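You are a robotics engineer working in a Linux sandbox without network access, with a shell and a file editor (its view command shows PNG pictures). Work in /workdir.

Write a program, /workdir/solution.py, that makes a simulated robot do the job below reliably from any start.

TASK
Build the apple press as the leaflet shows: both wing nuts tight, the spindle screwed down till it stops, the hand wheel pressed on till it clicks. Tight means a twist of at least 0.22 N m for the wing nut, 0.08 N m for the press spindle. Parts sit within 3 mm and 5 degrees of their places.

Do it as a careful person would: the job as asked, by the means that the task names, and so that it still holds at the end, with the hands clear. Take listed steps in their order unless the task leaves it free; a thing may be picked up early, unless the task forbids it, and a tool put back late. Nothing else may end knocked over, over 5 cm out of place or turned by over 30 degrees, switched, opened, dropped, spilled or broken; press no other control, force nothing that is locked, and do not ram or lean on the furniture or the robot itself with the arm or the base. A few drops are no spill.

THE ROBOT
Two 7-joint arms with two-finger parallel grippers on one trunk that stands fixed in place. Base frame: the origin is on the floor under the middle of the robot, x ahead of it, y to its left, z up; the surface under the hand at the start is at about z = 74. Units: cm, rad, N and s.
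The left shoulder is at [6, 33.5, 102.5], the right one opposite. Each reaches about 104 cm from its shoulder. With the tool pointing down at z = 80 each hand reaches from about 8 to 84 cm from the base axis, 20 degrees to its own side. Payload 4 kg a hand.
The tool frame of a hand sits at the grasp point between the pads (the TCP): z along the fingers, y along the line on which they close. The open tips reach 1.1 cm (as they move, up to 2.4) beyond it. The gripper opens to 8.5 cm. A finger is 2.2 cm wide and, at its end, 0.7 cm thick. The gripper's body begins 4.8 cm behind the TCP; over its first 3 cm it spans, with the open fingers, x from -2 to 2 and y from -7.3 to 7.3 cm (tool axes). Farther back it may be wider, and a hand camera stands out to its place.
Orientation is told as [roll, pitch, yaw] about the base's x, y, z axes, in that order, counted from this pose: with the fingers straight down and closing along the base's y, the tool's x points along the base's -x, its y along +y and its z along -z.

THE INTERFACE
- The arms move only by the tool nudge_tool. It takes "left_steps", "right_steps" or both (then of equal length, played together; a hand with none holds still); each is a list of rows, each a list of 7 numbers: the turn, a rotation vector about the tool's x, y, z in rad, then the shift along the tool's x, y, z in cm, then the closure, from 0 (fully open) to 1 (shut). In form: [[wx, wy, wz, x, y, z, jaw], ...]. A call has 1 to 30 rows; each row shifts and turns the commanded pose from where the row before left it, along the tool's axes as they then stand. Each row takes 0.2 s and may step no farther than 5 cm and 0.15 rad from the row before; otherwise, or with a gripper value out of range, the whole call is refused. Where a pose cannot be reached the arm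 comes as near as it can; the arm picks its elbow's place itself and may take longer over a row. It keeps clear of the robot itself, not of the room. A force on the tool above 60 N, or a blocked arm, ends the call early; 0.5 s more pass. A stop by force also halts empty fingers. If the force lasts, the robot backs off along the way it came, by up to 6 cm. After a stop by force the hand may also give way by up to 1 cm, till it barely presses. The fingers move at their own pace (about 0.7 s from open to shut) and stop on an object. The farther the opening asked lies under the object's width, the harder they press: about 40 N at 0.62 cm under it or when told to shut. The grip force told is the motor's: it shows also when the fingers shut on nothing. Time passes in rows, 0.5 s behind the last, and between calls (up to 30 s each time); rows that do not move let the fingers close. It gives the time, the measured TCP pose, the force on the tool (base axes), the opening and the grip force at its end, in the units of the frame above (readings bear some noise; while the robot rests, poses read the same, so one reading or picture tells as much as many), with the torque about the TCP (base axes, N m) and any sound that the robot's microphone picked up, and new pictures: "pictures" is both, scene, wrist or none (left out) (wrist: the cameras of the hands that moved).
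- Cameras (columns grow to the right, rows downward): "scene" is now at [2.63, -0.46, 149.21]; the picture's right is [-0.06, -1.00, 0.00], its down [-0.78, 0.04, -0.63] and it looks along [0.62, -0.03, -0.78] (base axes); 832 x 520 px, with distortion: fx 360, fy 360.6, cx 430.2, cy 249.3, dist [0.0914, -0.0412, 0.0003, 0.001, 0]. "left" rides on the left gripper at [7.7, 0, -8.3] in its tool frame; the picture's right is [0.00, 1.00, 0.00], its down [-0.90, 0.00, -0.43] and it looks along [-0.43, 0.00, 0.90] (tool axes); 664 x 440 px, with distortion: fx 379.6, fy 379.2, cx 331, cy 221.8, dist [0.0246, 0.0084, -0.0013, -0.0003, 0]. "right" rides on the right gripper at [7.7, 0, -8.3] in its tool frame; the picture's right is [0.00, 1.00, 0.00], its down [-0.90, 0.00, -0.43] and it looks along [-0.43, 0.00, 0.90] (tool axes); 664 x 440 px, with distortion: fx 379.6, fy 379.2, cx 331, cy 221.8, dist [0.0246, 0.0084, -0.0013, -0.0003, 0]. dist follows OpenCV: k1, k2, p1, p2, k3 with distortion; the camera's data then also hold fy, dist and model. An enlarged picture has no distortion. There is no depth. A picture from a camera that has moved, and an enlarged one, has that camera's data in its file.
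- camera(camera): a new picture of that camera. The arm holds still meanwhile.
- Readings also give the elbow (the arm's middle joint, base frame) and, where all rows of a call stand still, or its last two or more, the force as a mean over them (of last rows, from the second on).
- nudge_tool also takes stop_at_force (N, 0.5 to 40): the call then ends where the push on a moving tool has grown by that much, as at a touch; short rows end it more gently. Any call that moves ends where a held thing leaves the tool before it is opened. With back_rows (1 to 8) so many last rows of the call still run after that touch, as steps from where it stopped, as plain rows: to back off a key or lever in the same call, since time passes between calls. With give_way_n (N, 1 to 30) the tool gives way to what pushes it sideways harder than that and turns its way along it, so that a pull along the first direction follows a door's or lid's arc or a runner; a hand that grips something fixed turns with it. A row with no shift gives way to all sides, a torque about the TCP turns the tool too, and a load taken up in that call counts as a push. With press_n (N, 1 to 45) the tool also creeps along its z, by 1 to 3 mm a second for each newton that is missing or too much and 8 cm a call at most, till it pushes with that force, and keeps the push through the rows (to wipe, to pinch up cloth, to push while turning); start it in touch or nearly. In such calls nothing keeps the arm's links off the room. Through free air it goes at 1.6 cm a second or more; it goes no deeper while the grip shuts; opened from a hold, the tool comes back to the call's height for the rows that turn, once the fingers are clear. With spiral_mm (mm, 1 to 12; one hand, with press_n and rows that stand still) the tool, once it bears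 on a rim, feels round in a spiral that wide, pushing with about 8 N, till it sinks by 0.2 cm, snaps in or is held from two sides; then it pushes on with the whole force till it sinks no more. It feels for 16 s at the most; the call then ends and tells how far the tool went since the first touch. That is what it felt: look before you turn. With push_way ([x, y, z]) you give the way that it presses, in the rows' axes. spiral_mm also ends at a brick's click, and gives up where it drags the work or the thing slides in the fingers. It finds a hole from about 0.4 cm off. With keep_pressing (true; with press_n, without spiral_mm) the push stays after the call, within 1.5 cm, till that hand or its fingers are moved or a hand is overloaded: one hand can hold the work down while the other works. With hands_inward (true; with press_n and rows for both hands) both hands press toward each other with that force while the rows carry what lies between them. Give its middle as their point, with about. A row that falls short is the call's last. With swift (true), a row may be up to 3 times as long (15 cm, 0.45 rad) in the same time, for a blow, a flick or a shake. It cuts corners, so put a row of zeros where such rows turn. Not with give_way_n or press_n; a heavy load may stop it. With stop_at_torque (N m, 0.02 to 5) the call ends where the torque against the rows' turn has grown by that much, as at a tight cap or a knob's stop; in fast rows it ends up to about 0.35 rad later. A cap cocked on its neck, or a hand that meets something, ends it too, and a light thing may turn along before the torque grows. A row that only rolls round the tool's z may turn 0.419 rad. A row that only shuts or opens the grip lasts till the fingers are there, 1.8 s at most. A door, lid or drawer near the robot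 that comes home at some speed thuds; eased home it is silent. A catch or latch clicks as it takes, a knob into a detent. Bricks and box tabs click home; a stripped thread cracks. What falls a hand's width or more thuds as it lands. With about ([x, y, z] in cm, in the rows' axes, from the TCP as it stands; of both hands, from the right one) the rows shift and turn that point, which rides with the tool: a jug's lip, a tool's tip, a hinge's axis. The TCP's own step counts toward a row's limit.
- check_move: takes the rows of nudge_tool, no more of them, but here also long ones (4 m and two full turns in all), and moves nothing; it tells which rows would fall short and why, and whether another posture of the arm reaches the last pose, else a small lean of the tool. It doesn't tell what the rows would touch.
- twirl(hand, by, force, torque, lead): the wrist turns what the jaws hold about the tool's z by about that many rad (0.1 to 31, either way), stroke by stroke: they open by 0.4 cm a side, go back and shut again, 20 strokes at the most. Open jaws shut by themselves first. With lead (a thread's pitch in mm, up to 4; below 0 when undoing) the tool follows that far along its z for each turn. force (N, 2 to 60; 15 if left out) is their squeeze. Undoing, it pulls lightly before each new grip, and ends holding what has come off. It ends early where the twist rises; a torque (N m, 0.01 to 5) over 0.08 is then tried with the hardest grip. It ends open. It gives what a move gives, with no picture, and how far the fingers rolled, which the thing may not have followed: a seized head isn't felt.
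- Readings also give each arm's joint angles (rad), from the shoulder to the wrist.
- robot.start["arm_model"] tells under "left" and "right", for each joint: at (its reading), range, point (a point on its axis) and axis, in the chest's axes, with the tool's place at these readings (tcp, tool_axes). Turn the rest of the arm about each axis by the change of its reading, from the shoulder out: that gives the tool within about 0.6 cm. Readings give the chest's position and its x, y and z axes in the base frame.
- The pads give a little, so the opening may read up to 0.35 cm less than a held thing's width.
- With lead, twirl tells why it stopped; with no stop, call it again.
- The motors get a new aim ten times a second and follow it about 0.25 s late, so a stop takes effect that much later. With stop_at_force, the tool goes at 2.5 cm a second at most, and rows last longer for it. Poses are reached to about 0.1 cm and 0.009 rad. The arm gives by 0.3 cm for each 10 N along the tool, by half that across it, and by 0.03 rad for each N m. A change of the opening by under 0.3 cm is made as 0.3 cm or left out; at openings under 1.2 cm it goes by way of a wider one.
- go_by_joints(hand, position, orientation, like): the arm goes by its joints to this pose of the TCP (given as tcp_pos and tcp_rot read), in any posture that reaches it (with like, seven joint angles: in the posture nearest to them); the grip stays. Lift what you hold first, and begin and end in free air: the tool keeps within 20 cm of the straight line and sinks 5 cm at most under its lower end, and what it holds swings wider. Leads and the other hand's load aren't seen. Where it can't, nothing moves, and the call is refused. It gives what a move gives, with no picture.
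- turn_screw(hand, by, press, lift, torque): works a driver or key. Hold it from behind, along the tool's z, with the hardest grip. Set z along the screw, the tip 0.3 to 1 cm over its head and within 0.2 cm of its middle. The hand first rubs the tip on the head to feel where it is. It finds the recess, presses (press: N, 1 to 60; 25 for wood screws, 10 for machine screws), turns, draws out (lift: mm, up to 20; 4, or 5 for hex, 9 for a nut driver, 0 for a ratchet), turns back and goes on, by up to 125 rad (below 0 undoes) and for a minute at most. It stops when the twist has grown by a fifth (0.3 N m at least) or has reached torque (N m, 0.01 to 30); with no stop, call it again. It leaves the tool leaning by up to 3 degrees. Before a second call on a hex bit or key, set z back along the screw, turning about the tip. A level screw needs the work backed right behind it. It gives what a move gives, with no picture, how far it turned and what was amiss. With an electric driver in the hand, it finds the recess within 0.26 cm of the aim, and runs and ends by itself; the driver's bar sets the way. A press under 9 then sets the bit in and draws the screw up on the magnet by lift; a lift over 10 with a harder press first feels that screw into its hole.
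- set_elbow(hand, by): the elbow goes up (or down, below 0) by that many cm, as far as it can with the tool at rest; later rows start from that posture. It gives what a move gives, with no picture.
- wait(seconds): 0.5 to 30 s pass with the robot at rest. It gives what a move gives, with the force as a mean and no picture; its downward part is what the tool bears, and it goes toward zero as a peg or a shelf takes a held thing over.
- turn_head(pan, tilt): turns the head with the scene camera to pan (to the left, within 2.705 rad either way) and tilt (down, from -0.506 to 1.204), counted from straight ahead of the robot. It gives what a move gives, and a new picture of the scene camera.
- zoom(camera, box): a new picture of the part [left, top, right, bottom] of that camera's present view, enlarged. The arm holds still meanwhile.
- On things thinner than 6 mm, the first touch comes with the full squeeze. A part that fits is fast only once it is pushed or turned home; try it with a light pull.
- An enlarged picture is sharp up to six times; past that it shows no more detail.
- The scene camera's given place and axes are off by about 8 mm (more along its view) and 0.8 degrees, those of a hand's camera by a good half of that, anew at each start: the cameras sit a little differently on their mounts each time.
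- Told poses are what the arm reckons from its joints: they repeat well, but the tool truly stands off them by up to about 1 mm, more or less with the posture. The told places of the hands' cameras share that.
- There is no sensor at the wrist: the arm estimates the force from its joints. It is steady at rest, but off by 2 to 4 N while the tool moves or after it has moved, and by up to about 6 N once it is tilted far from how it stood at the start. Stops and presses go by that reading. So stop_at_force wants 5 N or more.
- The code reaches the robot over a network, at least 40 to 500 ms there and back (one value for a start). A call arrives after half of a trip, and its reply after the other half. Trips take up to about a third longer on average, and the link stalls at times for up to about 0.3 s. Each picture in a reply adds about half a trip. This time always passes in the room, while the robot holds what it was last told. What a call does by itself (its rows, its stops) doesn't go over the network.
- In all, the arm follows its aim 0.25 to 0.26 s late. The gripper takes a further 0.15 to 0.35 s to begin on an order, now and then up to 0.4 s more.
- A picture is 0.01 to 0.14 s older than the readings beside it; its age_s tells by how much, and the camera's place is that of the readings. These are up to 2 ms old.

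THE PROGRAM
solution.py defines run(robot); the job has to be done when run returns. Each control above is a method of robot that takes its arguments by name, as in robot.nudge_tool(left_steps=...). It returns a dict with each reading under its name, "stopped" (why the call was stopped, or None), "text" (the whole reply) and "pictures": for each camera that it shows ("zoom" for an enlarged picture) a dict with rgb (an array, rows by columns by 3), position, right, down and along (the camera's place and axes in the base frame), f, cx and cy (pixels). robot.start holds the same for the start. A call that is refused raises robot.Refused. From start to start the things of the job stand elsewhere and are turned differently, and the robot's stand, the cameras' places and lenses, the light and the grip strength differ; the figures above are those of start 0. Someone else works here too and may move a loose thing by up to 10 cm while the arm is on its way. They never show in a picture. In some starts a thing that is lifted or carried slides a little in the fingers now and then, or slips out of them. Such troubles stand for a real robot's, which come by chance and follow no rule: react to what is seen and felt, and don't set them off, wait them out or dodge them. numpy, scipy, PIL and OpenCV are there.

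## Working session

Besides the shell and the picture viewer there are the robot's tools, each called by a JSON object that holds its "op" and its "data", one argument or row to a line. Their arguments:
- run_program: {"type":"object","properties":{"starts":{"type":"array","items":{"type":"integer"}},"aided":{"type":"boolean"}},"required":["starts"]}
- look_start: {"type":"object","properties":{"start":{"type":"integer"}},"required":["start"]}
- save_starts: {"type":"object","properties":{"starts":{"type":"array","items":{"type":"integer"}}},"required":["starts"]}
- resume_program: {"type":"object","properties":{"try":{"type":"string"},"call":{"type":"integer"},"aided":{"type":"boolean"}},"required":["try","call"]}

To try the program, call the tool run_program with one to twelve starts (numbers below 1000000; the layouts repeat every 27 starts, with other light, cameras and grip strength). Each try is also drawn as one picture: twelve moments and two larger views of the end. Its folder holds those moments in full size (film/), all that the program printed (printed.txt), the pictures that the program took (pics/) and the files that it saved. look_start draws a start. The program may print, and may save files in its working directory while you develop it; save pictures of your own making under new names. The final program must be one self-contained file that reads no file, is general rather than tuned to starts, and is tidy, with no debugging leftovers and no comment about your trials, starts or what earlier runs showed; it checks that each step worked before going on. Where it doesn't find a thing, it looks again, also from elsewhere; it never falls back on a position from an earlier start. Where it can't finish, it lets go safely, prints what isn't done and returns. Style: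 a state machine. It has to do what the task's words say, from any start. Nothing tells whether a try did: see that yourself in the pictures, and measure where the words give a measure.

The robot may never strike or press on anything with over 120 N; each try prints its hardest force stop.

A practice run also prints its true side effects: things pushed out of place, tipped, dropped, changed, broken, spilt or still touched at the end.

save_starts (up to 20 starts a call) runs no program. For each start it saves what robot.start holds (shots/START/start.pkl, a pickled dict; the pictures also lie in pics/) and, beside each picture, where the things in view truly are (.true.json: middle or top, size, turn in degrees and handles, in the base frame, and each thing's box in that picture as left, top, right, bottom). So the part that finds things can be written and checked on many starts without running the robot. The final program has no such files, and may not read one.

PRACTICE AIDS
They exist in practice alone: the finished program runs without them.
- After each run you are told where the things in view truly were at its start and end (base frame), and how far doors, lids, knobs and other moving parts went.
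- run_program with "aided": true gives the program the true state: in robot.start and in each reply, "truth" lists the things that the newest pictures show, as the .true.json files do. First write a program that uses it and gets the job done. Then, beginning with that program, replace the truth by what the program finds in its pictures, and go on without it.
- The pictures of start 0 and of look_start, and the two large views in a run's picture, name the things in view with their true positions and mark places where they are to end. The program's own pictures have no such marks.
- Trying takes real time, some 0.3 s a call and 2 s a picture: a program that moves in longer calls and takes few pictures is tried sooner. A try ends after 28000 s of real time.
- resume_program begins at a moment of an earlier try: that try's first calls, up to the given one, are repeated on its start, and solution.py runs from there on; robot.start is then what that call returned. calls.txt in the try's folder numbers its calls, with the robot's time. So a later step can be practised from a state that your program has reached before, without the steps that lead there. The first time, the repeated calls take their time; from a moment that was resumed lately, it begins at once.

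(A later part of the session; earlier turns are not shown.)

```bash
cd /workdir && cat src/10_geometry.py src/20_shapes.py src/30_vision.py
```

```text
"""Builds the apple press of the leaflet with two arms and their hand cameras.

The parts are known by their shapes. They are found by matching their outlines in pictures,
taken with a grip that suits both the place they lie in and the place they go to, set in under
a force guard, and looked at again. Lengths are in cm, angles in rad, poses are 4 x 4 matrices.
"""
import itertools
from collections import namedtuple
from functools import lru_cache
from math import acos, atan2, ceil, cos, hypot, pi, radians, sin, sqrt

import cv2
import numpy as np
from scipy.spatial.transform import Rotation

TABLE = 74.0
X, Y, Z = np.eye(3)
DOWN = np.diag([-1.0, 1.0, -1.0, 1.0])


class Trouble(Exception):
    """A step did not go as it should."""


# ---------------------------------------------------------------------------------- poses

def frame(rotation=np.eye(3), position=(0.0, 0.0, 0.0)):
    pose = np.eye(4)
    pose[:3, :3], pose[:3, 3] = rotation, position
    return pose


def shift(vector):
    return frame(position=vector)


def turn(vector, about=(0.0, 0.0, 0.0)):
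    """The turn by a rotation vector about a point."""
    rotation = cv2.Rodrigues(np.asarray(vector, float))[0]
    return frame(rotation, about - rotation @ about)


def flat(x, y, z, yaw=0.0):
    return shift((x, y, z)) @ turn(Z * yaw)


def inverse(pose):
    return frame(pose[:3, :3].T, -pose[:3, :3].T @ pose[:3, 3])


def apply(pose, points):
    return np.asarray(points, float) @ pose[:3, :3].T + pose[:3, 3]


def unit(vector):
    vector = np.asarray(vector, float)
    return vector / (np.linalg.norm(vector, axis=-1, keepdims=True) + 1e-12)


def heading(angle):
    return np.array([cos(angle), sin(angle), 0.0])


def yaw_of(pose):
    return atan2(pose[1, 0], pose[0, 0])


def wrap(angle, period=2 * pi):
    return (angle + period / 2) % period - period / 2


def turn_between(a, b):
    """The rotation vector, in base axes, that takes the axes of a to those of b."""
    return Rotation.from_matrix(b[:3, :3] @ a[:3, :3].T).as_rotvec()


def distance(a, b):
    return float(np.linalg.norm(a[:3, 3] - b[:3, 3]))


def angle(a, b):
    return float(np.linalg.norm(turn_between(a, b)))


def displace(pose, twist):
    """The pose shifted by twist[:3] and turned by twist[3:] about its origin, in base axes."""
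    return shift(twist[:3]) @ turn(twist[3:], pose[:3, 3]) @ pose


def blend(a, b, share):
    return displace(a, share * np.r_[b[:3, 3] - a[:3, 3], turn_between(a, b)])


def line(a, b, step=3.0, swing=0.12):
    """Evenly spaced poses after a, up to and with b."""
    count = max(1, ceil(distance(a, b) / step), ceil(angle(a, b) / swing))
    return [blend(a, b, k / count) for k in range(1, count + 1)]


# --------------------------------------------------------------------------------- solids

class Solid(namedtuple('Solid', 'pose half bore')):
    """A box of these half sizes or, where bore is a radius, a tube about its z."""

    def moved(self, pose):
        return Solid(pose @ self.pose, self.half, self.bore)

    def local(self, points):
        return (points - self.pose[:3, 3]) @ self.pose[:3, :3]

    def distances(self, points):
        """Signed distances of points from the surface."""
        local = np.abs(self.local(points))
        if self.bore is None:
            out = local - self.half
        else:
            radius = np.hypot(local[..., 0], local[..., 1])
            across = radius - self.half[0]
            if self.bore:
                across = np.maximum(across, self.bore - radius)
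            out = np.stack([across, local[..., 2] - self.half[2]], -1)
        return np.linalg.norm(np.maximum(out, 0), axis=-1) + np.minimum(out.max(-1), 0)

    def hides(self, points, eye, skin=0.04):
        """Which of the points the solid hides from the eye."""
        start = self.local(points)
        way = self.local(eye) - start + 1e-9
        ends = np.stack([(sign * (self.half - skin) - start) / way for sign in (-1, 1)])
        enter, leave = np.maximum(ends.min(0).max(1), 0), np.minimum(ends.max(0).min(1), 1)
        if self.bore is None:
            return enter < leave
        square = (way[:, :2] ** 2).sum(1)
        middle = -(start[:, :2] * way[:, :2]).sum(1) / square
        miss = (start[:, :2] ** 2).sum(1) - middle ** 2 * square
        outer, inner = (np.sqrt(np.maximum(radius ** 2 - miss, 0) / square)
                        for radius in (self.half[0] - skin, self.bore + skin * (self.bore > 0)))
        enter, leave = np.maximum(enter, middle - outer), np.minimum(leave, middle + outer)
        return (enter < leave) & ((enter < middle - inner) | (leave > middle + inner))

    def surface(self, spacing):
        """Points spread over the surface."""
        def spread(low, high):
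            return np.linspace(low, high, ceil((high - low) / spacing) + 1)

        if self.bore is None:
            grid = np.stack(np.meshgrid(*[spread(-h, h) for h in self.half]), -1).reshape(-1, 3)
            return apply(self.pose, grid[(np.abs(grid) > self.half - 1e-6).any(1)])
        points = []
        for radius in spread(self.bore, self.half[0]):
            on_wall = radius == self.half[0] or 0 < radius == self.bore
            count = max(1, ceil(2 * pi * radius / spacing))
            for z in spread(-self.half[2], self.half[2]) if on_wall else (-self.half[2], self.half[2]):
                points += [radius * heading(2 * pi * k / count) + Z * z for k in range(count)]
        return apply(self.pose, points)


def box(xs, ys, zs):
    ends = np.array([xs, ys, zs], float)
    return Solid(shift(ends.mean(1)), np.abs(ends[:, 1] - ends[:, 0]) / 2, None)


def tube(radius, zs, bore=0.0, at=(0.0, 0.0)):
    return Solid(shift((*at, (zs[0] + zs[1]) / 2)), np.array([radius, radius, (zs[1] - zs[0]) / 2]), bore)


def bar(a, b, width, thickness):
    """A box round the stretch from a to b in the y-z plane, this wide along x."""
    a, b = np.array([0.0, *a]), np.array([0.0, *b])
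    along = unit(b - a)
    half = np.array([width, thickness, np.linalg.norm(b - a) + 0.7 * thickness]) / 2
    return Solid(frame(np.c_[X, np.cross(along, X), along], (a + b) / 2), half, None)


def both_sides(solids):
    """The solids with their twins half a turn round z."""
    return list(solids) + [solid.moved(turn(Z * pi)) for solid in solids]


def hidden(solids, points, eye):
    mask = np.zeros(len(points), bool)
    for solid in solids:
        mask |= solid.hides(points, eye)
    return mask


class Obstacles:
    """Solids to keep clear of, and the table under them."""

    def __init__(self, solids, floor=TABLE):
        self.solids, self.floor = list(solids), floor
        self.centres = np.reshape([solid.pose[:3, 3] for solid in self.solids], (-1, 3))
        self.reaches = np.reshape([np.abs(solid.pose[:3, :3]) @ solid.half for solid in self.solids], (-1, 3))

    def room(self, points, radii, enough=2.0):
        """The least room that balls are left, counted up to enough; below 0 they run into something."""
        radii = np.broadcast_to(radii, len(points))
        low, high = (points - radii[:, None]).min(0), (points + radii[:, None]).max(0)
        least = min(enough, low[2] - self.floor)
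        bounds = (np.maximum(low - self.centres, self.centres - high) - self.reaches).max(1)
        for k in np.argsort(bounds):
            if bounds[k] >= least or least < 0:
                break
            least = min(least, (self.solids[k].distances(points) - radii).min())
        return float(least)


# ------------------------------------------------------------------------------- outlines

def stroke(a, b, spacing=0.25):
    """An edge as rows of a point and the way the edge runs there."""
    a, b = np.array(a, float), np.array(b, float)
    count = max(2, round(np.linalg.norm(b - a) / spacing))
    shares = (np.arange(count)[:, None] + 0.5) / count
    return np.c_[a + (b - a) * shares, np.tile(unit(b - a), (count, 1))]


def chain(corners, spacing=0.25):
    return np.vstack([stroke(a, b, spacing) for a, b in zip(corners, corners[1:])])


def oblong(xs, ys, z, spacing=0.25):
    return chain([(xs[i], ys[j], z) for i, j in ((0, 0), (1, 0), (1, 1), (0, 1), (0, 0))], spacing)


def ring(radius, z, at=(0.0, 0.0), spacing=0.25, gap=0.0):
    """A level circle, left open by the angle gap to either side of +x."""
    count = max(20, round(2 * pi * radius / spacing))
    angles = gap + (2 * pi - 2 * gap) * (np.arange(count) + 0.5) / count
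    c, s = np.cos(angles), np.sin(angles)
    return np.c_[at[0] + radius * c, at[1] + radius * s, np.full(count, z), -s, c, 0 * c]


def moved(edges, pose):
    return np.c_[apply(pose, edges[:, :3]), edges[:, 3:] @ pose[:3, :3].T]


def around(edges, count):
    """The edges repeated count times round z."""
    return np.vstack([moved(edges, turn(Z * 2 * pi * k / count)) for k in range(count)])


Barrel = namedtuple('Barrel', 'radius zs at', defaults=[(0.0, 0.0)])


def flanks(barrel, eye):
    """The two lines along which a round wall turns away from the eye."""
    towards = eye[:2] - barrel.at
    spread = acos(min(1.0, barrel.radius / (hypot(*towards) + 1e-9)))
    feet = [(*barrel.at, 0) + barrel.radius * heading(atan2(towards[1], towards[0]) + side * spread)
            for side in (-1, 1)]
    return np.vstack([stroke(foot + Z * barrel.zs[0], foot + Z * barrel.zs[1], 0.15) for foot in feet])


# ------------------------------------------------------------------------------ the shapes

class Shape:
    """Solids that take up room, and the edges, round walls and coloured spots that show."""

    def __init__(self, solids, edges=(), barrels=(), marks=()):
        self.solids, self.barrels = list(solids), list(barrels)
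        self.edges = np.vstack([np.zeros((0, 6)), *edges])
        self.marks = [(tint, weight, np.asarray(points)[:, :3]) for tint, weight, points in marks]
        self.skin = np.vstack([np.zeros((0, 3))] + [solid.surface(0.8) for solid in solids])

    def placed(self, pose):
        return [solid.moved(pose) for solid in self.solids]

    def outline(self, eye):
        return np.vstack([self.edges] + [flanks(barrel, eye) for barrel in self.barrels])


def patch(xs, ys, z, spacing):
    return np.array([(x, y, z) for x in np.arange(xs[0], xs[1] + 0.01, spacing)
                     for y in np.arange(ys[0], ys[1] + 0.01, spacing)])


def mirrored(points):
    return [(side * x, y, z) for side in (-1, 1) for x, y, z in points]


DECK, SHOULDER, STUD_TOP = 5.6, 18.35, 21.75
POSTS = ((0.0, -10.1), (0.0, 10.1))
PINS = ((-8.35, -1.75), (-8.35, 1.75), (6.0, -6.0), (6.0, 6.0))
SEAT = (-11.68, 0.0, 1.2)
SLOT_RADIUS, SLOT_FLOOR, GRATE = 5.23, 0.4, 2.0
STAVE_LENGTH, STAVE_FOOT = 9.0, 0.6
POCKETS = [(x, y) for x in (-2.5, 2.5) for y in (-8, -4, 0, 4, 8)]
BEAM_THICKNESS, PLATE_TOP = 2.0, 8.7
PILOT, NECK, COLLAR, PEG = 2.2, 6.4, 7.82, 9.02
KNURL, BOSS = 1.47, 0.75

BASE = Shape(
    [box((-8.8, 8.3), (-11.6, 11.6), (0, DECK - 0.17)), box((-9.2, 8.7), (-12, 12), (0, 0.7)),
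     box((-15.1, -8.8), (-3.5, 3.5), (0, SEAT[2])), tube(2.74, (0, 1.65), 2.41, SEAT[:2]),
     *[tube(0.8, (DECK, SHOULDER), at=at) for at in POSTS], *[tube(1.1, (DECK, DECK + 0.5), at=at) for at in POSTS],
     *[tube(0.4, (SHOULDER, STUD_TOP), at=at) for at in POSTS], *[tube(0.36, (DECK, 6.8), at=at) for at in PINS]],
    [oblong((-8.8, 8.3), (-11.6, 11.6), DECK - 0.2), *[ring(0.8, SHOULDER, at) for at in POSTS],
     ring(2.74, 1.65, SEAT[:2]), ring(2.41, 1.65, SEAT[:2])],
    [*[Barrel(0.8, (6.2, 18.2), at) for at in POSTS], *[Barrel(0.39, (18.6, 21.5), at) for at in POSTS]],
    [('wood', 1.0, patch((-8, 7.5), (-11, 11), DECK, 2.2)), ('red', 0.5, patch((-14.5, -9.5), (-3, 3), 1, 1.5)),
     ('wood', -0.5, oblong((-10, 9.5), (-12.8, 12.8), DECK, 2))])

RACK = Shape(
    [box((-4.5, 4.5), (-10.4, 10.4), (0, 2.2))], [oblong((-4.48, 4.48), (-10.4, 10.4), 2.2)], [],
    [('wood', 1.0, oblong((-4, 4), (-10, 10), 2.2, 1)), ('wood', -1.0, oblong((-5.3, 5.3), (-11.2, 11.2), 2.2, 1))])

STAND = Shape(
    [tube(2.8, (0, 3.0))], [ring(2.8, 3.0), ring(0.67, 3.0)], [],
    [('wood', 1.0, ring(1.8, 3.0)), ('wood', -0.5, ring(0.2, 3.0)), ('wood', -0.5, ring(3.8, 3.0))])

CARD = turn(Y * radians(32))
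LEAFLET = Shape(
    [box((0, 0.6), (-21.2, 21.2), (0.3, 31.1)).moved(shift(X * x) @ turn(Z * yaw) @ CARD)
     for x, yaw in ((0, 0), (33, pi))],
    [moved(chain([(0, -21.2, 12), (0, -21.2, 0.2), (0, 21.2, 0.2), (0, 21.2, 12)], 0.5), CARD)], [],
    [('pale', 1.0, apply(CARD, [(0, y, z) for y in range(-20, 21, 2) for z in (1.2, 2.4, 9.4)])),
     ('pale', -1.0, patch((-1.5, -1.5), (-20, 20), 0, 2)),
     ('pale', -0.3, apply(CARD, [(0, y, z) for y in (-22.5, 22.5) for z in (1.2, 2.4, 4.7)]))])

CUP = Shape(
    [tube(2.4, (1.8, 3.6), 2.2), tube(2.25, (0, 1.8))], [ring(2.4, 3.6), ring(2.25, 3.6)], [],
    [('pale', 0.5, np.vstack([ring(1.6, 2.5), ring(2.3, 3.6)])), ('pale', -0.5, ring(3.2, 3.6)),
     ('wood', -1.0, ring(1.6, 3.6)), ('red', -1.0, ring(2.3, 3.6))])

PAN_SECTOR = np.vstack([*[stroke((r, -w, GRATE), (r, w, GRATE), 0.3) for r, w in ((6.08, 1.8), (4.58, 1.2))],
                        stroke((5.88, -1.1, GRATE), (5.88, 1.1, GRATE), 0.4)])
PAN = Shape(
    [tube(8.0, (0, 2.6), 7.65), tube(8.0, (0, 0.5)), tube(6.2, (0, GRATE)), box((7.9, 10.8), (-1.3, 1.3), (0, 2.0))],
    [ring(8.01, 2.6, spacing=0.35, gap=0.2), ring(7.66, 2.6, spacing=0.35, gap=0.2), around(PAN_SECTOR, 10),
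     *[stroke((8.3, y, 2.0), (10.7, y, 2.0), 0.15) for y in (-1.3, 1.3)]], [],
    [('pale', 1.0, np.vstack([ring(3.0, GRATE, spacing=1), ring(7.4, 2.6, spacing=2)])),
     ('pale', 0.5, patch((8.6, 10.4), (-0.8, 0.8), 1.5, 0.8)), ('pale', -1.0, ring(8.8, 2.6, spacing=1, gap=0.3))])

STAVE = Shape(
    [box((-0.45, 0.45), (-1.3, 1.3), (0.2, 8.8)), box((-0.3, 0.3), (-1.15, 1.15), (0, STAVE_LENGTH))],
    [*[oblong((-0.3, 0.3), (-1.15, 1.15), z, 0.1) for z in (0, STAVE_LENGTH)],
     *[oblong((-0.45, 0.45), (-1.3, 1.3), z, 0.1) for z in (0.2, 8.8)],
     *[stroke((x, y, 0.3), (x, y, 8.7), 0.2) for x in (-0.45, 0.45) for y in (-1.3, 1.3)]], [],
    [('wood', 0.5, patch((-0.2, 0.2), (-1, 1), STAVE_LENGTH, 0.4))])

HOOP = Shape(
    [tube(6.25, (0, 1.8), 5.9), tube(6.25, (1.4, 1.8), 4.65)], [ring(6.25, 1.8), ring(4.65, 1.8)], [],
    [('red', 1.0, ring(5.45, 1.8, spacing=1)), ('red', -0.5, ring(3.5, 1.8, spacing=1)),
     ('red', -0.5, ring(7.2, 1.8, spacing=1))])

PLATE = Shape(
    [tube(4.44, (0, 1.07)), tube(1.39, (1.07, 8.5)), tube(1.04, (8.5, PLATE_TOP))],
    [ring(4.44, 1.05), ring(1.36, 8.52), ring(1.04, PLATE_TOP, spacing=0.12)], [Barrel(1.39, (2.4, 8.2))],
    [('wood', 1.0, ring(3.4, 1.2, spacing=1)), ('wood', -1.0, ring(5.3, 1.2, spacing=1))])

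BEAM = Shape(
    [box((-1.7, 1.7), (-11.8, 11.8), (0, BEAM_THICKNESS))],
    [oblong((-1.7, 1.7), (-11.8, 11.8), BEAM_THICKNESS), ring(0.65, BEAM_THICKNESS),
     *[ring(0.465, BEAM_THICKNESS, at) for at in POSTS]], [],
    [('red', 1.0, patch((-1.1, 1.1), (-11, 11), BEAM_THICKNESS, 2.2)),
     ('red', -1.0, oblong((-2.8, 2.8), (-12.8, 12.8), BEAM_THICKNESS, 1.5))])

WING = ((0.75, 0.2), (1.2, 0.4), (2.0, 1.3), (2.0, 1.9), (1.6, 2.2), (1.1, 2.0), (0.72, 1.1))
NUT = Shape(
    [tube(BOSS, (0, 1.1), 0.43),
     *both_sides([box((1.1, 1.98), (-0.2, 0.2), (1.3, 2.0)), box((0.7, 1.3), (-0.2, 0.2), (0.5, 1.3))])],
    [around(np.vstack([chain([(x, y, z) for x, z in WING], 0.1) for y in (-0.2, 0.2)]), 2),
     around(np.vstack([stroke((x, -0.16, z), (x, 0.16, z), 0.08) for x, z in WING[3:6]]), 2),
     ring(0.8, 0, spacing=0.15), ring(0.8, 1.1, spacing=0.08), ring(0.43, 1.1, spacing=0.08)], [],
    [('brass', 1.0, mirrored([(0.3, 0, 0.55), (1.15, 0, 1.0), (1.5, 0, 1.5), (1.5, 0, 1.85)])),
     ('brass', -1.0, mirrored([(0.2, 0, 1.9), (1.8, 0, 0.2), (2.6, 0, 1.6), (0.4, 0, -0.6)]))])

SPINDLE = Shape(
    [tube(0.59, (0, NECK)), tube(KNURL - 0.05, (NECK, COLLAR)), tube(0.5, (COLLAR, PEG))],
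    [ring(KNURL - 0.04, NECK, spacing=0.15), ring(KNURL - 0.04, COLLAR, spacing=0.15), ring(0.38, PEG), ring(0.5, 0)],
    [Barrel(0.59, (0.2, NECK)), Barrel(KNURL, (NECK, COLLAR)), Barrel(0.51, (COLLAR, PEG - 0.3))],
    [('pale', 1.0, [(0, 0, z) for z in np.arange(0.5, PEG, 0.5)] + [(x, 0, 7.1) for x in (-0.9, -0.5, 0.5, 0.9)] * 2),
     ('pale', -1.0, [(x, 0, z) for x in (-1.3, 1.3) for z in (0.5, 2, 3.5, 5, 8.7)] + [(0, 0, -0.7), (0, 0, PEG + 0.7)])])

WHEEL = Shape(
    [tube(2.85, (0, 1.4), 2.15), tube(1.1, (0, 1.4), 0.52)],
    [ring(2.85, 0.9), ring(2.2, 1.3), ring(1.1, 1.4), ring(0.52, 1.4)], [],
    [('red', 1.0, np.vstack([ring(2.5, 1.4), ring(0.85, 1.4)])), ('red', -1.0, ring(3.7, 1.4))])


# --------------------------------------------------------------------------------- vision

LEVEL = np.array([[1.0, 0, 0, 0, 0, 0], [0, 1, 0, 0, 0, 0], [0, 0, 0, 0, 0, 1]])


def sample(image, pixels):
    """The image's values at pixels, an array of rows and columns of (u, v)."""
    return cv2.remap(image, np.ascontiguousarray(pixels, np.float32), None, cv2.INTER_LINEAR,
                     borderMode=cv2.BORDER_REPLICATE)


def soften(image, sigma):
    return cv2.GaussianBlur(image, (0, 0), sigma)


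def grain(image, known=None):
    """How edges run in an image: cos and sin of twice the normal's angle, near 0 off edges."""
    du, dv = (cv2.Sobel(image, cv2.CV_32F, *order, scale=1 / 8) for order in ((1, 0), (0, 1)))
    uu, vv, uv = (du * du).sum(2), (dv * dv).sum(2), (du * dv).sum(2)
    power = uu + vv
    noise = 5 * np.median(power if known is None else power[known]) + 1.0
    return (np.dstack([uu - vv, 2 * uv]) / (power + noise)[..., None]).astype(np.float32)


def doubled(normals):
    return np.stack([normals[:, 0] ** 2 - normals[:, 1] ** 2, 2 * normals[:, 0] * normals[:, 1]], -1)


def tints(image, ground):
    """Maps, from 0 to 1, of how much each pixel looks like each material, beside the table's colour."""
    red, green, blue = np.moveaxis(np.log((image + 6) / (ground + 6)), -1, 0)

    def ramp(value, low, high):
        return np.clip((value - low) / (high - low), 0, 1).astype(np.float32)

    return {'light': ramp(green, -2.0, 2.0),
            'red': ramp(red - green, 0.15, 0.45) * ramp(blue - green, 0.05, 0.3),
            'pale': ramp(blue - red, 0.15, 0.5),
            'wood': ramp(green - red, 0.08, 0.22) * ramp(green, 0.2, 0.5) * ramp(blue - green, 0.45, 0.25),
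            'brass': ramp(green - blue + 1.3 * (green - red), 0.15, 0.42)}


class View:
    """A picture, with the pose of its camera and the solids of the hand that are in its way."""

    def __init__(self, picture, correction, blinds=(), ground=None):
        axes = np.array([picture[key] for key in ('right', 'down', 'along')], float).T
        self.pose = frame(Rotation.from_matrix(axes).as_matrix(), picture['position']) @ correction
        self.eye = self.pose[:3, 3]
        self.focal = np.array([picture['f'], picture.get('fy', picture['f'])], float)
        self.centre = np.array([picture['cx'], picture['cy']], float)
        self.lens = picture.get('dist', (0, 0, 0, 0, 0))
        self.image = soften(picture['rgb'].astype(np.float32), 0.8)
        self.size = np.array(self.image.shape[1::-1])
        self.blinds = list(blinds)
        self.ground = np.median(self.image[::4, ::4], (0, 1)) if ground is None else ground
        self.grain = grain(self.image)

    def project(self, points):
        local = (points - self.eye) @ self.pose[:3, :3]
        depth = np.maximum(local[..., 2], 1e-3)
        u, v = np.clip(local[..., 0] / depth, -3, 3), np.clip(local[..., 1] / depth, -3, 3)
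        k1, k2, p1, p2, _ = self.lens
        r2 = u * u + v * v
        bulge = 1 + r2 * (k1 + k2 * r2)
        return self.centre + self.focal * np.stack([u * bulge + 2 * p1 * u * v + p2 * (r2 + 2 * u * u),
                                                    v * bulge + 2 * p2 * u * v + p1 * (r2 + 2 * v * v)], -1)

    def scale(self, point):
        """Pixels to a cm at a point."""
        return self.focal[0] / max(np.linalg.norm(point - self.eye), 1.0)

    def shows(self, points, solids=()):
        pixels = self.project(points)
        mask = ((pixels > 4) & (pixels < self.size - 5)).all(1)
        mask[mask] = ~hidden([*self.blinds, *solids], points[mask], self.eye)
        return mask

    def outline(self, shape, pose, others):
        """The points of a shape's edges that are in sight, and the edges' normals in the picture."""
        edges = moved(shape.outline(apply(inverse(pose), self.eye)), pose)
        length_seen = np.linalg.norm(np.cross(edges[:, 3:], unit(edges[:, :3] - self.eye)), axis=1)
        edges = edges[np.diff(np.floor(np.cumsum(length_seen ** 1.5)), prepend=0) > 0]
        edges = edges[self.shows(edges[:, :3], [*shape.placed(pose), *others])]
        along = unit(self.project(edges[:, :3] + 0.01 * edges[:, 3:]) - self.project(edges[:, :3]))
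        return edges[:, :3], np.c_[-along[:, 1], along[:, 0]]

    def nearest_edges(self, pixels, normals, span):
        """How far along their normals the pixels lie from edges, and how clear these are."""
        steps = np.arange(-ceil(span) - 1, ceil(span) + 1.1, 0.5)
        across = pixels[:, None] + steps[:, None] * normals[:, None]
        along = np.c_[normals[:, 1], -normals[:, 0]][:, None]
        profile = sum(sample(self.image, across + k * along) for k in (-2, -1, 0, 1, 2)) / 5
        slope = np.linalg.norm(profile[:, 2:] - profile[:, :-2], axis=2)
        before, here, after, steps = slope[:, :-2], slope[:, 1:-1], slope[:, 2:], steps[2:-2]
        lined_up = (sample(self.grain, across[:, 2:-2]) * doubled(normals)[:, None]).sum(2)
        clear = ((here >= after) & (here > before)) * np.clip(2 * lined_up - 0.4, 0, 1)
        best = np.arange(len(pixels)), (clear * here ** 0.3 * np.exp(-(steps / span) ** 2)).argmax(1)
        bend = np.minimum(before[best] - 2 * here[best] + after[best], -1e-6)
        return steps[best[1]] + np.clip(0.25 * (before[best] - after[best]) / bend, -0.5, 0.5), clear[best]


def motions(points, pose, freedoms):
    """How the points move with each freedom, a twist about the pose's origin."""
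    return freedoms[:, None, :3] + np.cross(freedoms[:, None, 3:], points - pose[:3, 3])


def scan(sightings, pose, freedoms, counts, blur, others=(), reach=1.0, tinted=False):
    """Yields amounts of the freedoms, best match first, from a grid with counts steps to either side."""
    cells = np.array(list(itertools.product(*[np.arange(-count, count + 1) for count in counts])))
    grid = reach * cells / np.maximum(counts, 1)
    scores = -0.01 * (grid ** 2).sum(1)

    def spread(view, points):
        return view.project(points + np.tensordot(grid, motions(points, pose, freedoms), 1))

    for view, shape in sightings:
        points, normals = view.outline(shape, pose, others)
        if len(points) < 5:
            continue
        every = ceil(len(points) / 250)
        sigma = max(0.6, blur * view.scale(points.mean(0)))
        field = soften(view.grain, sigma) * sqrt(1 + sigma * sigma / 2)
        scores += (sample(field, spread(view, points[::every])) * doubled(normals[::every])).sum(2).mean(1)
        for tint, weight, marks in shape.marks if tinted else ():
            marks = apply(pose, marks)
            marks = marks[view.shows(marks, [*shape.placed(pose), *others])]
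            if len(marks):
                scores += weight * sample(tints(view.image, view.ground)[tint], spread(view, marks)).mean(1)
    while scores.max() > -np.inf:
        best = scores.argmax()
        yield grid[best]
        scores[np.abs(cells - cells[best]).max(1) <= 1] = -np.inf


Match = namedtuple('Match', 'pose support count oddness')


def fit(sightings, pose, freedoms, spans, others=(), start=0.0):
    """Draws a pose onto the edges found within spans of it; a freedom's length is its spread."""
    amounts, agree = np.zeros(len(freedoms)) + start, np.zeros(0)
    for span in spans:
        guess = displace(pose, amounts @ freedoms)
        slopes, misses, weights = [], [], []
        for view, shape in sightings:
            points, normals = view.outline(shape, guess, others)
            if len(points) < 5:
                continue
            pixels, scale = view.project(points), view.scale(points.mean(0))
            offsets, clear = view.nearest_edges(pixels, normals, max(1.5, span * scale))
            spread = max(0.5, 0.35 * span * scale)
            nudged = view.project(points + 0.01 * motions(points, guess, freedoms))
            slopes.append(((nudged - pixels) * normals).sum(2).T / (0.01 * spread))
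            misses.append(offsets / spread)
            weights.append(clear)
        if not slopes:
            return Match(pose, 0.0, 0, 0.0)
        slopes, misses, weights = np.vstack(slopes), np.concatenate(misses), np.concatenate(weights)
        step = np.zeros(len(freedoms))
        for _ in range(6):
            trust = 0.3 * weights / (1 + (misses - slopes @ step) ** 2)
            step = np.linalg.solve(slopes.T * trust @ slopes + np.eye(len(step)),
                                   slopes.T * trust @ misses - amounts)
        amounts += step
        agree = weights * (np.abs(misses - slopes @ step) < 2)
    return Match(displace(pose, amounts @ freedoms), float(agree.mean()), len(agree), float(amounts @ amounts))


def locate(sightings, pose, freedoms, others=()):
    """The best match within some three spreads of a pose."""
    travel = 3 * np.linalg.norm(motions(apply(pose, sightings[0][1].skin), pose, freedoms), axis=2).max(1)
    step = 0.1
    while np.prod(2 * np.floor(travel / step) + 1) > 6000:
        step *= 1.15
    starts = scan(sightings, pose, freedoms, np.floor(travel / step), 0.5 * step, others, reach=3.0)
    matches = [fit(sightings, pose, freedoms, (1.2 * step, 0.12, 0.08, 0.05, 0.04), others, start)
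               for start in itertools.islice(starts, 5)]
    return max(matches, key=lambda match: match.support - 0.005 * match.oddness)


class Chart:
    """Pictures laid out as maps of a stretch of the table, level by level, to search in."""

    def __init__(self, views, low, high, cell):
        self.views, self.low, self.cell = views, np.array(low, float), cell
        xs, ys = (np.arange(low[k], high[k] + cell, cell) for k in (0, 1))
        self.grid = np.stack(np.meshgrid(xs, ys), -1)
        self.levels = {}

    def level(self, z):
        if z not in self.levels:
            points = np.dstack([self.grid, np.full(self.grid.shape[:2], z)])
            maps, total = {}, np.full(self.grid.shape[:2], 0.05, np.float32)
            for view in self.views:
                coarse = points[::4, ::4]
                shown = view.shows(coarse.reshape(-1, 3)).reshape(coarse.shape[:2]).astype(np.uint8)
                shown = cv2.resize(cv2.erode(shown, None), total.shape[::-1]) > 0
                if shown.sum() < 100:
                    continue
                sigma = max(0.3, 0.35 * self.cell * view.scale(points[shown].mean(0)))
                image = sample(soften(view.image, sigma), view.project(points))
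                weight = (shown * unit(view.eye - points)[..., 2] ** 4).astype(np.float32)
                cosine, sine = cv2.split(soften(grain(image, shown), 0.7))
                for name, values in {'cos': cosine, 'sin': sine, **tints(image, view.ground)}.items():
                    maps[name] = maps.get(name, 0) + weight * values
                total += weight
            self.levels[z] = {name: values / total for name, values in maps.items()}
        return self.levels[z]

    def terms(self, shape, pose):
        """The maps, cells and weights whose sum tells how well the shape fits at a place."""
        eye = np.array([0.0, 0.0, 500.0])
        edges = moved(shape.outline(apply(inverse(pose), eye)), pose)
        edges = edges[(np.abs(edges[:, 5]) < 0.5) & ~hidden(shape.placed(pose), edges[:, :3], eye)]
        edges = edges[::ceil(len(edges) / 160)]
        weights = -doubled(unit(edges[:, 3:5])) / len(edges)
        terms = [('cos', edges[:, :3], weights[:, 0]), ('sin', edges[:, :3], weights[:, 1])]
        return terms + [(tint, apply(pose, marks), np.full(len(marks), weight / len(marks)))
                        for tint, weight, marks in shape.marks]

    def search(self, shape, rest, yaws, count):
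        """The best few poses of a shape that rests in this way, turned by one of the yaws."""
        rows, columns = self.grid.shape[:2]
        best, best_yaw = np.full((rows, columns), -9.0, np.float32), np.zeros((rows, columns))
        for yaw in yaws:
            score = np.zeros((rows, columns), np.float32)
            for name, points, weights in self.terms(shape, turn(Z * yaw) @ rest):
                cells = np.rint(points[:, :2] / self.cell).astype(int)
                for (u, v), z, weight in zip(cells.tolist(), points[:, 2].tolist(), weights.tolist()):
                    values = self.level(round(z * 2) / 2).get(name)
                    if values is not None and abs(u) < columns and abs(v) < rows:
                        score[max(-v, 0):rows - max(v, 0), max(-u, 0):columns - max(u, 0)] += \
                            weight * values[max(v, 0):rows + min(v, 0), max(u, 0):columns + min(u, 0)]
            best_yaw[score > best] = yaw
            best = np.maximum(best, score)
        found = []
        for _ in range(count):
            v, u = np.unravel_index(best.argmax(), best.shape)
            found.append((float(best[v, u]), flat(*self.grid[v, u], 0, best_yaw[v, u]) @ rest))
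            cv2.circle(best, (int(u), int(v)), round(1.5 / self.cell), -9.0, -1)
        return found
```

```bash
cd /workdir && cat src/40_arm.py src/50_hand.py src/60_parts.py
```

```text
# ------------------------------------------------------------------------- hands and arms

FULL_GAP = 8.5
PAD = 1.1
CAMERA = frame(np.array([[0, 1, 0], [-0.9027, 0, -0.4302], [-0.4302, 0, 0.9027]]).T, (7.7, 0, -8.3))
PICTURE = np.array([664, 440])


def tip(gap):
    """How far the finger tips reach beyond the TCP at an opening."""
    return sqrt(5.75 ** 2 - (3.7 - (FULL_GAP - gap) / 2) ** 2) - 3.3


@lru_cache(maxsize=None)
def hand_solids(gap):
    """The fingers, their links and the body of a gripper, in the tool's frame."""
    side, end = gap / 2, tip(gap)
    inner, outer = (side + 0.75, end - 4.55), (side + 2.6, end - 5.2)
    elbow = (5.6 + 0.085 * gap, -6.8 - 0.26 * gap)
    fingers = [box((-PAD, PAD), (side, side + 0.74), (end - 3.75, end)),
               box((-0.75, 0.75), (side + 0.7, side + 1.44), (end - 4.3, end - 0.7))]
    links = [bar((1.27, -8.2), inner, 3.9, 1.2), bar(inner, outer, 2.0, 1.2), bar(outer, elbow, 2.7, 1.3)]
    body = [box((-1.9, 1.9), (-2.4, 2.4), (-7.0, -5.0)), box((-1.9, 1.9), (-4.3, 4.3), (-10.2, -7.0)),
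            box((-5.4, -3.0), (-1.5, 1.5), (-12.5, -8.4))]
    return both_sides(fingers), both_sides(links) + body


@lru_cache(maxsize=None)
def hand_balls(gap):
    """Balls that cover a hand and its wrist, each grown by the room it should be given."""
    fingers, links = hand_solids(gap)
    wrist = np.array([*[(0, 0, -z, 4.5) for z in (12.5, 14.0)], *[(0, 0, -z, 5.2) for z in (16.5, 19, 22, 25, 28)],
                      (0, 0, -31, 7.5), (8.2, 0, -10, 2.7), (5.5, 0, -11, 2.7), *[(6, y, -17, 3.2) for y in (-3, 0, 3)]])
    return [(np.vstack([solid.surface(0.56) for solid in fingers]), 0.0),
            (np.vstack([solid.surface(1.0) for solid in links]), 0.2), (wrist[:, :3], wrist[:, 3])]


def finger_strips(inner, outer, root, end):
    """The pale strips on the sides of the fingers, which the hand's own camera sees."""
    edges, pale, dark = [], [], []
    for side in (-1, 1):
        def lengthwise(y, x=PAD):
            return stroke((x, side * y, root + 0.1), (x, side * y, end - 0.6), 0.1)

        edges += [lengthwise(inner), lengthwise(outer)]
        edges += [stroke((PAD, side * (inner + 0.08), z), (PAD, side * (outer - 0.08), z), 0.04) for z in (root, end)]
        pale += [lengthwise(inner + 0.1), lengthwise(outer - 0.1)]
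        dark += [lengthwise(inner - 0.08)]
    return Shape([], edges, marks=[('light', 3.0, np.vstack(pale)), ('light', -3.0, np.vstack(dark))])


STRIPS = {FULL_GAP: finger_strips(4.47, 4.99, -2.52, 0.93),
          FULL_GAP / 2: finger_strips(2.335, 2.855, -1.38, 2.07),
          0.0: finger_strips(0.06, 0.575, -1.20, 2.25)}


def calibrate_camera(sightings, tool):
    """The correction of a hand camera's pose that puts the fingers where its pictures show them."""
    camera = sightings[0][0].pose
    in_camera = inverse(camera) @ tool
    sightings = [(view, Shape([], [moved(shape.edges, in_camera)],
                              marks=[(tint, weight, apply(in_camera, points)) for tint, weight, points in shape.marks]))
                 for view, shape in sightings]
    axes = camera[:3, :3].T
    shifts, turns = np.c_[axes, 0 * axes], np.c_[0 * axes, axes]
    pose = camera
    for freedoms, counts, blur in ((shifts * [[1.5], [1.5], [2.4]], (15, 10, 10), 0.06),
                                   (np.r_[shifts * [[0.12], [0.24], [0.3]], turns[2:] * 0.03], (4, 4, 4, 4), 0.02)):
        pose = displace(pose, next(scan(sightings, pose, freedoms, counts, blur, tinted=True)) @ freedoms)
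    match = fit(sightings, pose, np.r_[shifts * 0.4, turns * 0.01], (0.1, 0.07, 0.05, 0.04, 0.03, 0.03))
    return inverse(match.pose) @ camera, match.support


def zyz(matrices, flip):
    """Angles about z, y and z that make up rotations; flip picks the other of the two answers."""
    first = np.arctan2(flip * matrices[:, 1, 2], flip * matrices[:, 0, 2])
    last = np.arctan2(flip * matrices[:, 2, 1], -flip * matrices[:, 2, 0])
    return first, flip * np.arccos(np.clip(matrices[:, 2, 2], -1, 1)), last


class Limb:
    """The geometry of an arm: a ball joint at the shoulder, an elbow and a ball joint at the wrist."""
    UPPER, FORE, HAND = 42.08, 31.43, 30.95
    LONGEST = 72.4
    SWIVELS = np.array([0.0, -0.4, 0.4, 0.8])

    def __init__(self, side, start):
        joints = np.array(start['arm_model'][side]['point'])
        self.sign = 1 if side == 'left' else -1
        self.shoulder = apply(frame(np.array(start['chest axes']).T, start['chest position']),
                              (*joints[0, :2], joints[1, 2]))

    def wrist(self, pose):
        return pose[..., :3, 3] - self.HAND * pose[..., :3, 2]

    def postures(self, poses):
        """The easiest joint angles for each pose, and their strain, which is endless out of reach."""
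        count = len(self.SWIVELS)
        poses = np.repeat(np.reshape(poses, (-1, 4, 4)), count, 0)
        swivel = np.tile(self.SWIVELS, len(poses) // count)[:, None]
        wrist = self.wrist(poses)
        length = np.linalg.norm(wrist - self.shoulder, axis=1)
        span, out = np.clip(length, 15, 73.4)[:, None], unit(wrist - self.shoulder)
        up = unit(Z - out * out[:, 2:])
        bulge = up * np.cos(swivel) - self.sign * np.cross(out, up) * np.sin(swivel)
        near = (self.UPPER ** 2 + span ** 2 - self.FORE ** 2) / (2 * span)
        upper = unit(out * near + bulge * np.sqrt(self.UPPER ** 2 - near ** 2))
        fore, hinge = unit(out * span - upper * self.UPPER), np.cross(bulge, out)
        shoulder, elbow = (np.stack([np.cross(hinge, bone), hinge, bone], -1) for bone in (upper, fore))
        q1, q2, q3 = zyz(shoulder, np.where(shoulder[:, 2, 0] < 0, 1, -1))
        q4 = np.arccos(np.clip((upper * fore).sum(1), -1, 1))
        hand = elbow.transpose(0, 2, 1) @ poses[:, :3, :3] * [-1, -1, 1]
        q5, q6, q7 = zyz(hand, np.where(hand[:, 0, 2] > -0.25, 1, -1))
        joints = np.c_[-q1 * self.sign, q2, q3 * self.sign, q4, q5 * self.sign, q6, q7 * self.sign]

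        def over(value, easy, hard):
            return np.where(value > hard, np.inf, (np.maximum(value - easy, 0) / (hard - easy)) ** 2)

        strain = (1.5 * over(length, 66, self.LONGEST) + over(-length, -40, -28) + over(-wrist[:, 0], -32, -24)
                  + over(np.abs(q5), 1.3, 2.4) + over(np.abs(q6), 1.7, 1.97) + 2 * over(np.abs(q7), 1.6, 2.8)
                  + 0.5 * over(-np.abs(q6), -0.5, 0) + 0.3 * (swivel[:, 0] - 0.1) ** 2).reshape(-1, count)
        best = np.arange(len(strain)), strain.argmin(1)
        return joints.reshape(-1, count, 7)[best], strain[best]

    def strain(self, poses):
        return self.postures(poses)[1]

    def room(self, pose, gap, obstacles, enough=2.0):
        """The room round the hand and round the forearm, wherever the elbow is likely to be."""
        for points, radii in hand_balls(round(min(max(gap, 0), FULL_GAP), 1)):
            enough = obstacles.room(apply(pose, points), radii, enough)
        wrist = self.wrist(pose)
        return obstacles.room(wrist + np.outer((6, 12, 18), unit(self.shoulder + 15 * Z - wrist)), (7, 8, 9), enough)

    def polar(self, pose):
        """A pose as the wrist's bearing, range and height, and the hand's lean and roll from there."""
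        offset = self.wrist(pose) - self.shoulder
        bearing = atan2(offset[1], offset[0])
        hand = turn(-Z * bearing) @ pose
        lean = unit(np.cross(-Z, hand[:3, 2])) * acos(np.clip(-hand[2, 2], -1, 1))
        return np.array([bearing, hypot(*offset[:2]), offset[2], *lean[:2], yaw_of(turn(-lean) @ hand)])

    def from_polar(self, values):
        bearing, extent, height, *lean, roll = values
        hand = turn(Z * bearing) @ turn((*lean, 0)) @ turn(Z * (roll + pi)) @ DOWN
        return shift(self.shoulder + extent * heading(bearing) + height * Z + self.HAND * hand[:3, 2]) @ hand

    def raised(self, pose, height):
        """The pose lifted, and drawn in as far as the arm's length asks."""
        values = self.polar(pose)
        values[2] += height
        values[1] = min(values[1], sqrt(max((self.LONGEST - 1) ** 2 - values[2] ** 2, 900)))
        return self.from_polar(values)

    def arc(self, a, b):
        """Poses after a, up to b, on a way that keeps the joints within their ranges."""
        start, end = self.polar(a), self.polar(b)
        poses = [self.from_polar(values) for values in np.linspace(start, end, 9)]
        count = ceil(8 * max(max(distance(*pair) / 4.0, angle(*pair) / 0.13) for pair in zip(poses, poses[1:])))
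        return [self.from_polar(values) for values in np.linspace(start, end, max(count, 1) + 1)[1:]]


class Hand(Limb):
    """One arm of the robot: its readings, its moves and its camera."""

    def __init__(self, robot, side):
        super().__init__(side, robot.start)
        self.robot, self.side = robot, side
        self.correction, self.mount, self.ground = np.eye(4), CAMERA, None
        self.opening = FULL_GAP
        self.load, self.in_hand = None, np.eye(4)
        self.read(robot.start)
        self.aim, self.settled = self.pose, 1

    def read(self, reply):
        def value(name):
            return np.array(reply[f'{self.side}_{name}'], float)

        self.pose = frame(Rotation.from_euler('xyz', value('tcp_rot')).as_matrix(), value('tcp_pos')) @ DOWN
        self.gap, self.squeeze = float(value('finger_gap')), float(value('grip_force'))
        self.force, self.torque, self.joints = value('contact_force'), value('torque'), value('joint angles')
        self.text = reply['text']
        if self.load:
            self.load.pose = self.pose @ self.in_hand

    def rows(self, poses):
        steps = [inverse(a) @ b for a, b in zip([self.aim, *poses], poses)]
        return [[*turn_between(np.eye(4), step).tolist(), *step[:3, 3].tolist(), 1 - self.opening / FULL_GAP]
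                for step in steps]

    def can_follow(self, poses):
        poses = poses[::-ceil(len(poses) / 30)][::-1]
        return 'fall short' not in self.robot.check_move(**{f'{self.side}_steps': self.rows(poses)})['text']

    def follow(self, poses, **options):
        """Moves through the poses, one to a row. Tells whether it got to the end."""
        for first in range(0, len(poses), 30):
            part = poses[first:first + 30]
            reply = self.robot.nudge_tool(**{f'{self.side}_steps': self.rows(part)}, **options)
            self.read(reply)
            lost = bool(reply['stopped']) or distance(self.pose, part[-1]) > 0.6 or angle(self.pose, part[-1]) > 0.06
            self.settled = 1 if lost or 'press_n' in options else min(self.settled + 1, 4)
            self.aim = blend(part[-1], self.pose, 1 / self.settled)
            if lost:
                return False
        return True

    def slide(self, pose, step=2.0, **options):
        return self.follow(line(self.aim, pose, step, min(0.12, step / 10)), **options)

    def swing(self, pose, joints):
        """Goes by the joints, to end in the posture nearest to the given one."""
        orientation = Rotation.from_matrix((pose @ DOWN)[:3, :3]).as_euler('xyz')
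        try:
            self.read(self.robot.go_by_joints(hand=self.side, position=pose[:3, 3].tolist(),
                                              orientation=orientation.tolist(), like=joints.tolist()))
        except self.robot.Refused:
            return False
        self.aim, self.settled = self.pose, 1
        return distance(self.pose, pose) < 1.0

    def open_to(self, gap):
        self.opening = float(np.clip(gap, 0, FULL_GAP))
        self.follow([self.aim] * 2)

    def solids(self):
        fingers, links = hand_solids(round(min(max(self.gap - 0.3, 0), FULL_GAP), 1))
        return [solid.moved(self.pose) for solid in fingers + links]

    def photograph(self, points=None):
        """A picture of the hand's camera, enlarged so that it just holds the points, if there are any."""
        if points is not None:
            local = apply(inverse(self.pose @ self.mount), points)
            pixels = np.clip(PICTURE / 2 + 380 * local[:, :2] / np.maximum(local[:, 2:], 1), 0, PICTURE)
            half = PICTURE / 2 * max(1 / 6, ((np.ptp(pixels, axis=0) + 8) / PICTURE).max())
            if half[0] < 0.42 * PICTURE[0]:
                middle = np.clip((pixels.min(0) + pixels.max(0)) / 2, half, PICTURE - half)
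                window = np.rint([*(middle - half), *(middle + half)]).astype(int).tolist()
                return self.robot.zoom(camera=self.side, box=window)['pictures']['zoom']
        return self.robot.camera(camera=self.side)['pictures'][self.side]

    def view(self, points=None):
        return View(self.photograph(points), self.correction, self.solids(), self.ground)

    def calibrate(self):
        """Finds how the camera really sits on the hand, from the fingers at three openings."""
        self.mount, sightings = CAMERA, []
        for gap, strips in reversed(STRIPS.items()):
            self.open_to(gap)
            corners = list(itertools.product((-0.4, 2.8), (-gap / 2 - 2, gap / 2 + 2), (tip(gap) - 4, tip(gap) + 1)))
            sightings.append((View(self.photograph(apply(self.pose, corners)), np.eye(4)), strips))
        self.correction, support = calibrate_camera(sightings, self.pose)
        self.mount = inverse(self.pose) @ sightings[0][0].pose @ self.correction
        return support > 0.45

    def looking(self, eye, target, roll=0.0):
        """The pose that puts the camera at eye, looking at target, on the hand's far side but for roll."""
        along = unit(np.subtract(target, eye))
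        right = unit(np.cross(along, heading(roll) + Z * 0.01))
        return frame(np.c_[right, np.cross(along, right), along], eye) @ inverse(self.mount)

    def parking(self):
        return self.looking((46, self.sign * 52, TABLE + 48), (46, self.sign * 52, TABLE), self.sign * 0.3)


# ------------------------------------------------------------------------------- the parts

Grip = namedtuple('Grip', 'tool width spare cost rough')
Rest = namedtuple('Rest', 'pose yaws grips')
Kind = namedtuple('Kind', 'name shape twins rests score support')
LEANS = (0, 8, 15, 22, 28, 34, 40, 46, 52)


def pinches(contact, closing, depth, width, spare, leans=LEANS, up=Z, cost=0.0, rough=False):
    """Grips that close along an axis, leaning about it, with the pads' low corner depth under the contact.

    They open by spare more than the width. Rough grips serve only to move a part to a better place.
    """
    grips, side = [], np.cross(closing, up)
    for lean in map(radians, leans):
        back, across = up * cos(lean) + side * sin(lean), side * cos(lean) - up * sin(lean)
        inset = min(PAD, depth / (abs(sin(lean)) + cos(lean)))
        overlap = (depth - inset * abs(sin(lean))) / cos(lean)
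        origin = contact + back * (tip(width) - overlap) - np.sign(lean) * across * (PAD - inset)
        for way in (np.array(closing, float), -np.array(closing, float)):
            tool = frame(np.c_[np.cross(back, way), way, -back], origin)
            grips.append(Grip(tool, width, spare, cost, rough))
    return grips


def either_way(leans):
    return sorted({*leans, *(-lean for lean in leans)})


def spins(count):
    return np.array([turn(Z * 2 * pi * k / count) for k in range(count)])


def resting(height=0.0, tilt=(0.0, 0.0, 0.0)):
    return shift(Z * (TABLE + height)) @ turn(tilt)


def fan(count, period=2 * pi):
    return np.arange(count) * period / count


def pan_grips():
    return [grip for way in map(heading, np.radians(range(30, 331, 15)))
            for grip in pinches(7.79 * way + 2.1 * Z, way, 0.68, 0.43, 0.8, either_way(LEANS))]


def stave_grips():
    leans = (0, 4, 8, 12, 15, 18, 22, 28, 34, 40, 46, 52, 58)
    return (pinches((0, 0, 8.0), X, 1.1, 0.9, 1.0, leans) + pinches((0, 0.35, 8.35), X, 0.65, 0.9, 0.7, leans, cost=0.4)
            + pinches((0, 0, 8.0), Y, 1.0, 2.6, 1.0, cost=0.4))


def nut_grips():
    leans = either_way(LEANS + (58, 64, 70))
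    slant = [(side * 0.77, 0, -0.63) for side in (-1, 1)]
    return (pinches((0, 0, 1.65), X, 0.58, 4.0, 1.0, leans, Y)
            + [grip for way in slant for grip in pinches((-0.68 * way[0], 0, 1.05), unit(way), 0.58, 3.3, 0.9, leans, Y, 1, True)]
            + [grip for x in (-0.9, 0.9) for grip in pinches((x, 0, 1.11), Z, 0.58, 2.22, 0.9, leans, Y, 2, True)])


SPINDLE_DROOP = 0.135


def spindle_grips():
    leans, up = either_way(LEANS + (58, 64)), apply(turn(X * SPINDLE_DROOP), Y)
    return (pinches((0, 0, (NECK + COLLAR) / 2), X, 1.05, 2 * KNURL - 0.04, 1.2, leans, up)
            + pinches((0, 0, 4.2), X, 0.85, 1.18, 1.0, leans, up, 1, True))


def standing(grips=(), yaws=(0.0,), height=0.0):
    return Rest(resting(height), yaws, grips)


KINDS = {kind.name: kind for kind in (
    Kind('base', BASE, spins(1), [standing(yaws=np.arange(-0.32, 0.33, 0.04))], 1.3, 0.3),
    Kind('leaflet', LEAFLET, spins(1), [standing(yaws=np.arange(-0.51, 0.52, 0.03))], 1.1, 0.3),
    Kind('rack', RACK, spins(2), [standing(yaws=fan(52, pi))], 0.6, 0.3),
    Kind('pan', PAN, spins(1), [standing(pan_grips(), fan(60))], 1.5, 0.4),
    Kind('hoop', HOOP, spins(24), [standing(pinches((5.385, 0, 1.3), X, 1.05, 1.73, 1.4, either_way(LEANS)))], 1.0, 0.4),
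    Kind('plate', PLATE, spins(24), [standing(pinches((0, 0, 7.5), X, 1.1, 2.78, 1.4))], 0.9, 0.4),
    Kind('stand', STAND, spins(1), [standing()], 1.0, 0.3),
    Kind('beam', BEAM, spins(2), [standing(pinches((0, 0, 1.1), X, 0.85, 3.4, 1.4), fan(62, pi))], 0.7, 0.4),
    Kind('wheel', WHEEL, spins(24), [standing(pinches((0, 0, 0.8), X, 0.62, 5.7, 1.2))], 0.85, 0.4),
    Kind('spindle', SPINDLE, spins(1),
         [Rest(resting(0.57, X * (pi / 2 - SPINDLE_DROOP)), fan(62), spindle_grips())], 1.0, 0.3),
    Kind('cup', CUP, spins(24), [standing(pinches((0, 0, 2.9), X, 1.2, 4.8, 1.4))], 0.5, 0.4),
    Kind('nut', NUT, spins(1), [Rest(resting(BOSS, X * pi / 2), fan(32), nut_grips())], 0.5, 0.35),
    Kind('stave', STAVE, spins(2), [standing(stave_grips(), fan(16, pi), STAVE_FOOT)], 0.6, 0.35))}


class Thing:
    """A thing on the table: where it is, how it rests, and whether it is built in."""

    def __init__(self, kind, pose, rest=None):
        self.kind, self.shape, self.name = kind, kind.shape, kind.name
        self.pose, self.rest = pose, rest or kind.rests[0]
        self.built = False

    def solids(self):
        return self.shape.placed(self.pose)

    def skin(self):
        return apply(self.pose, self.shape.skin)
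```

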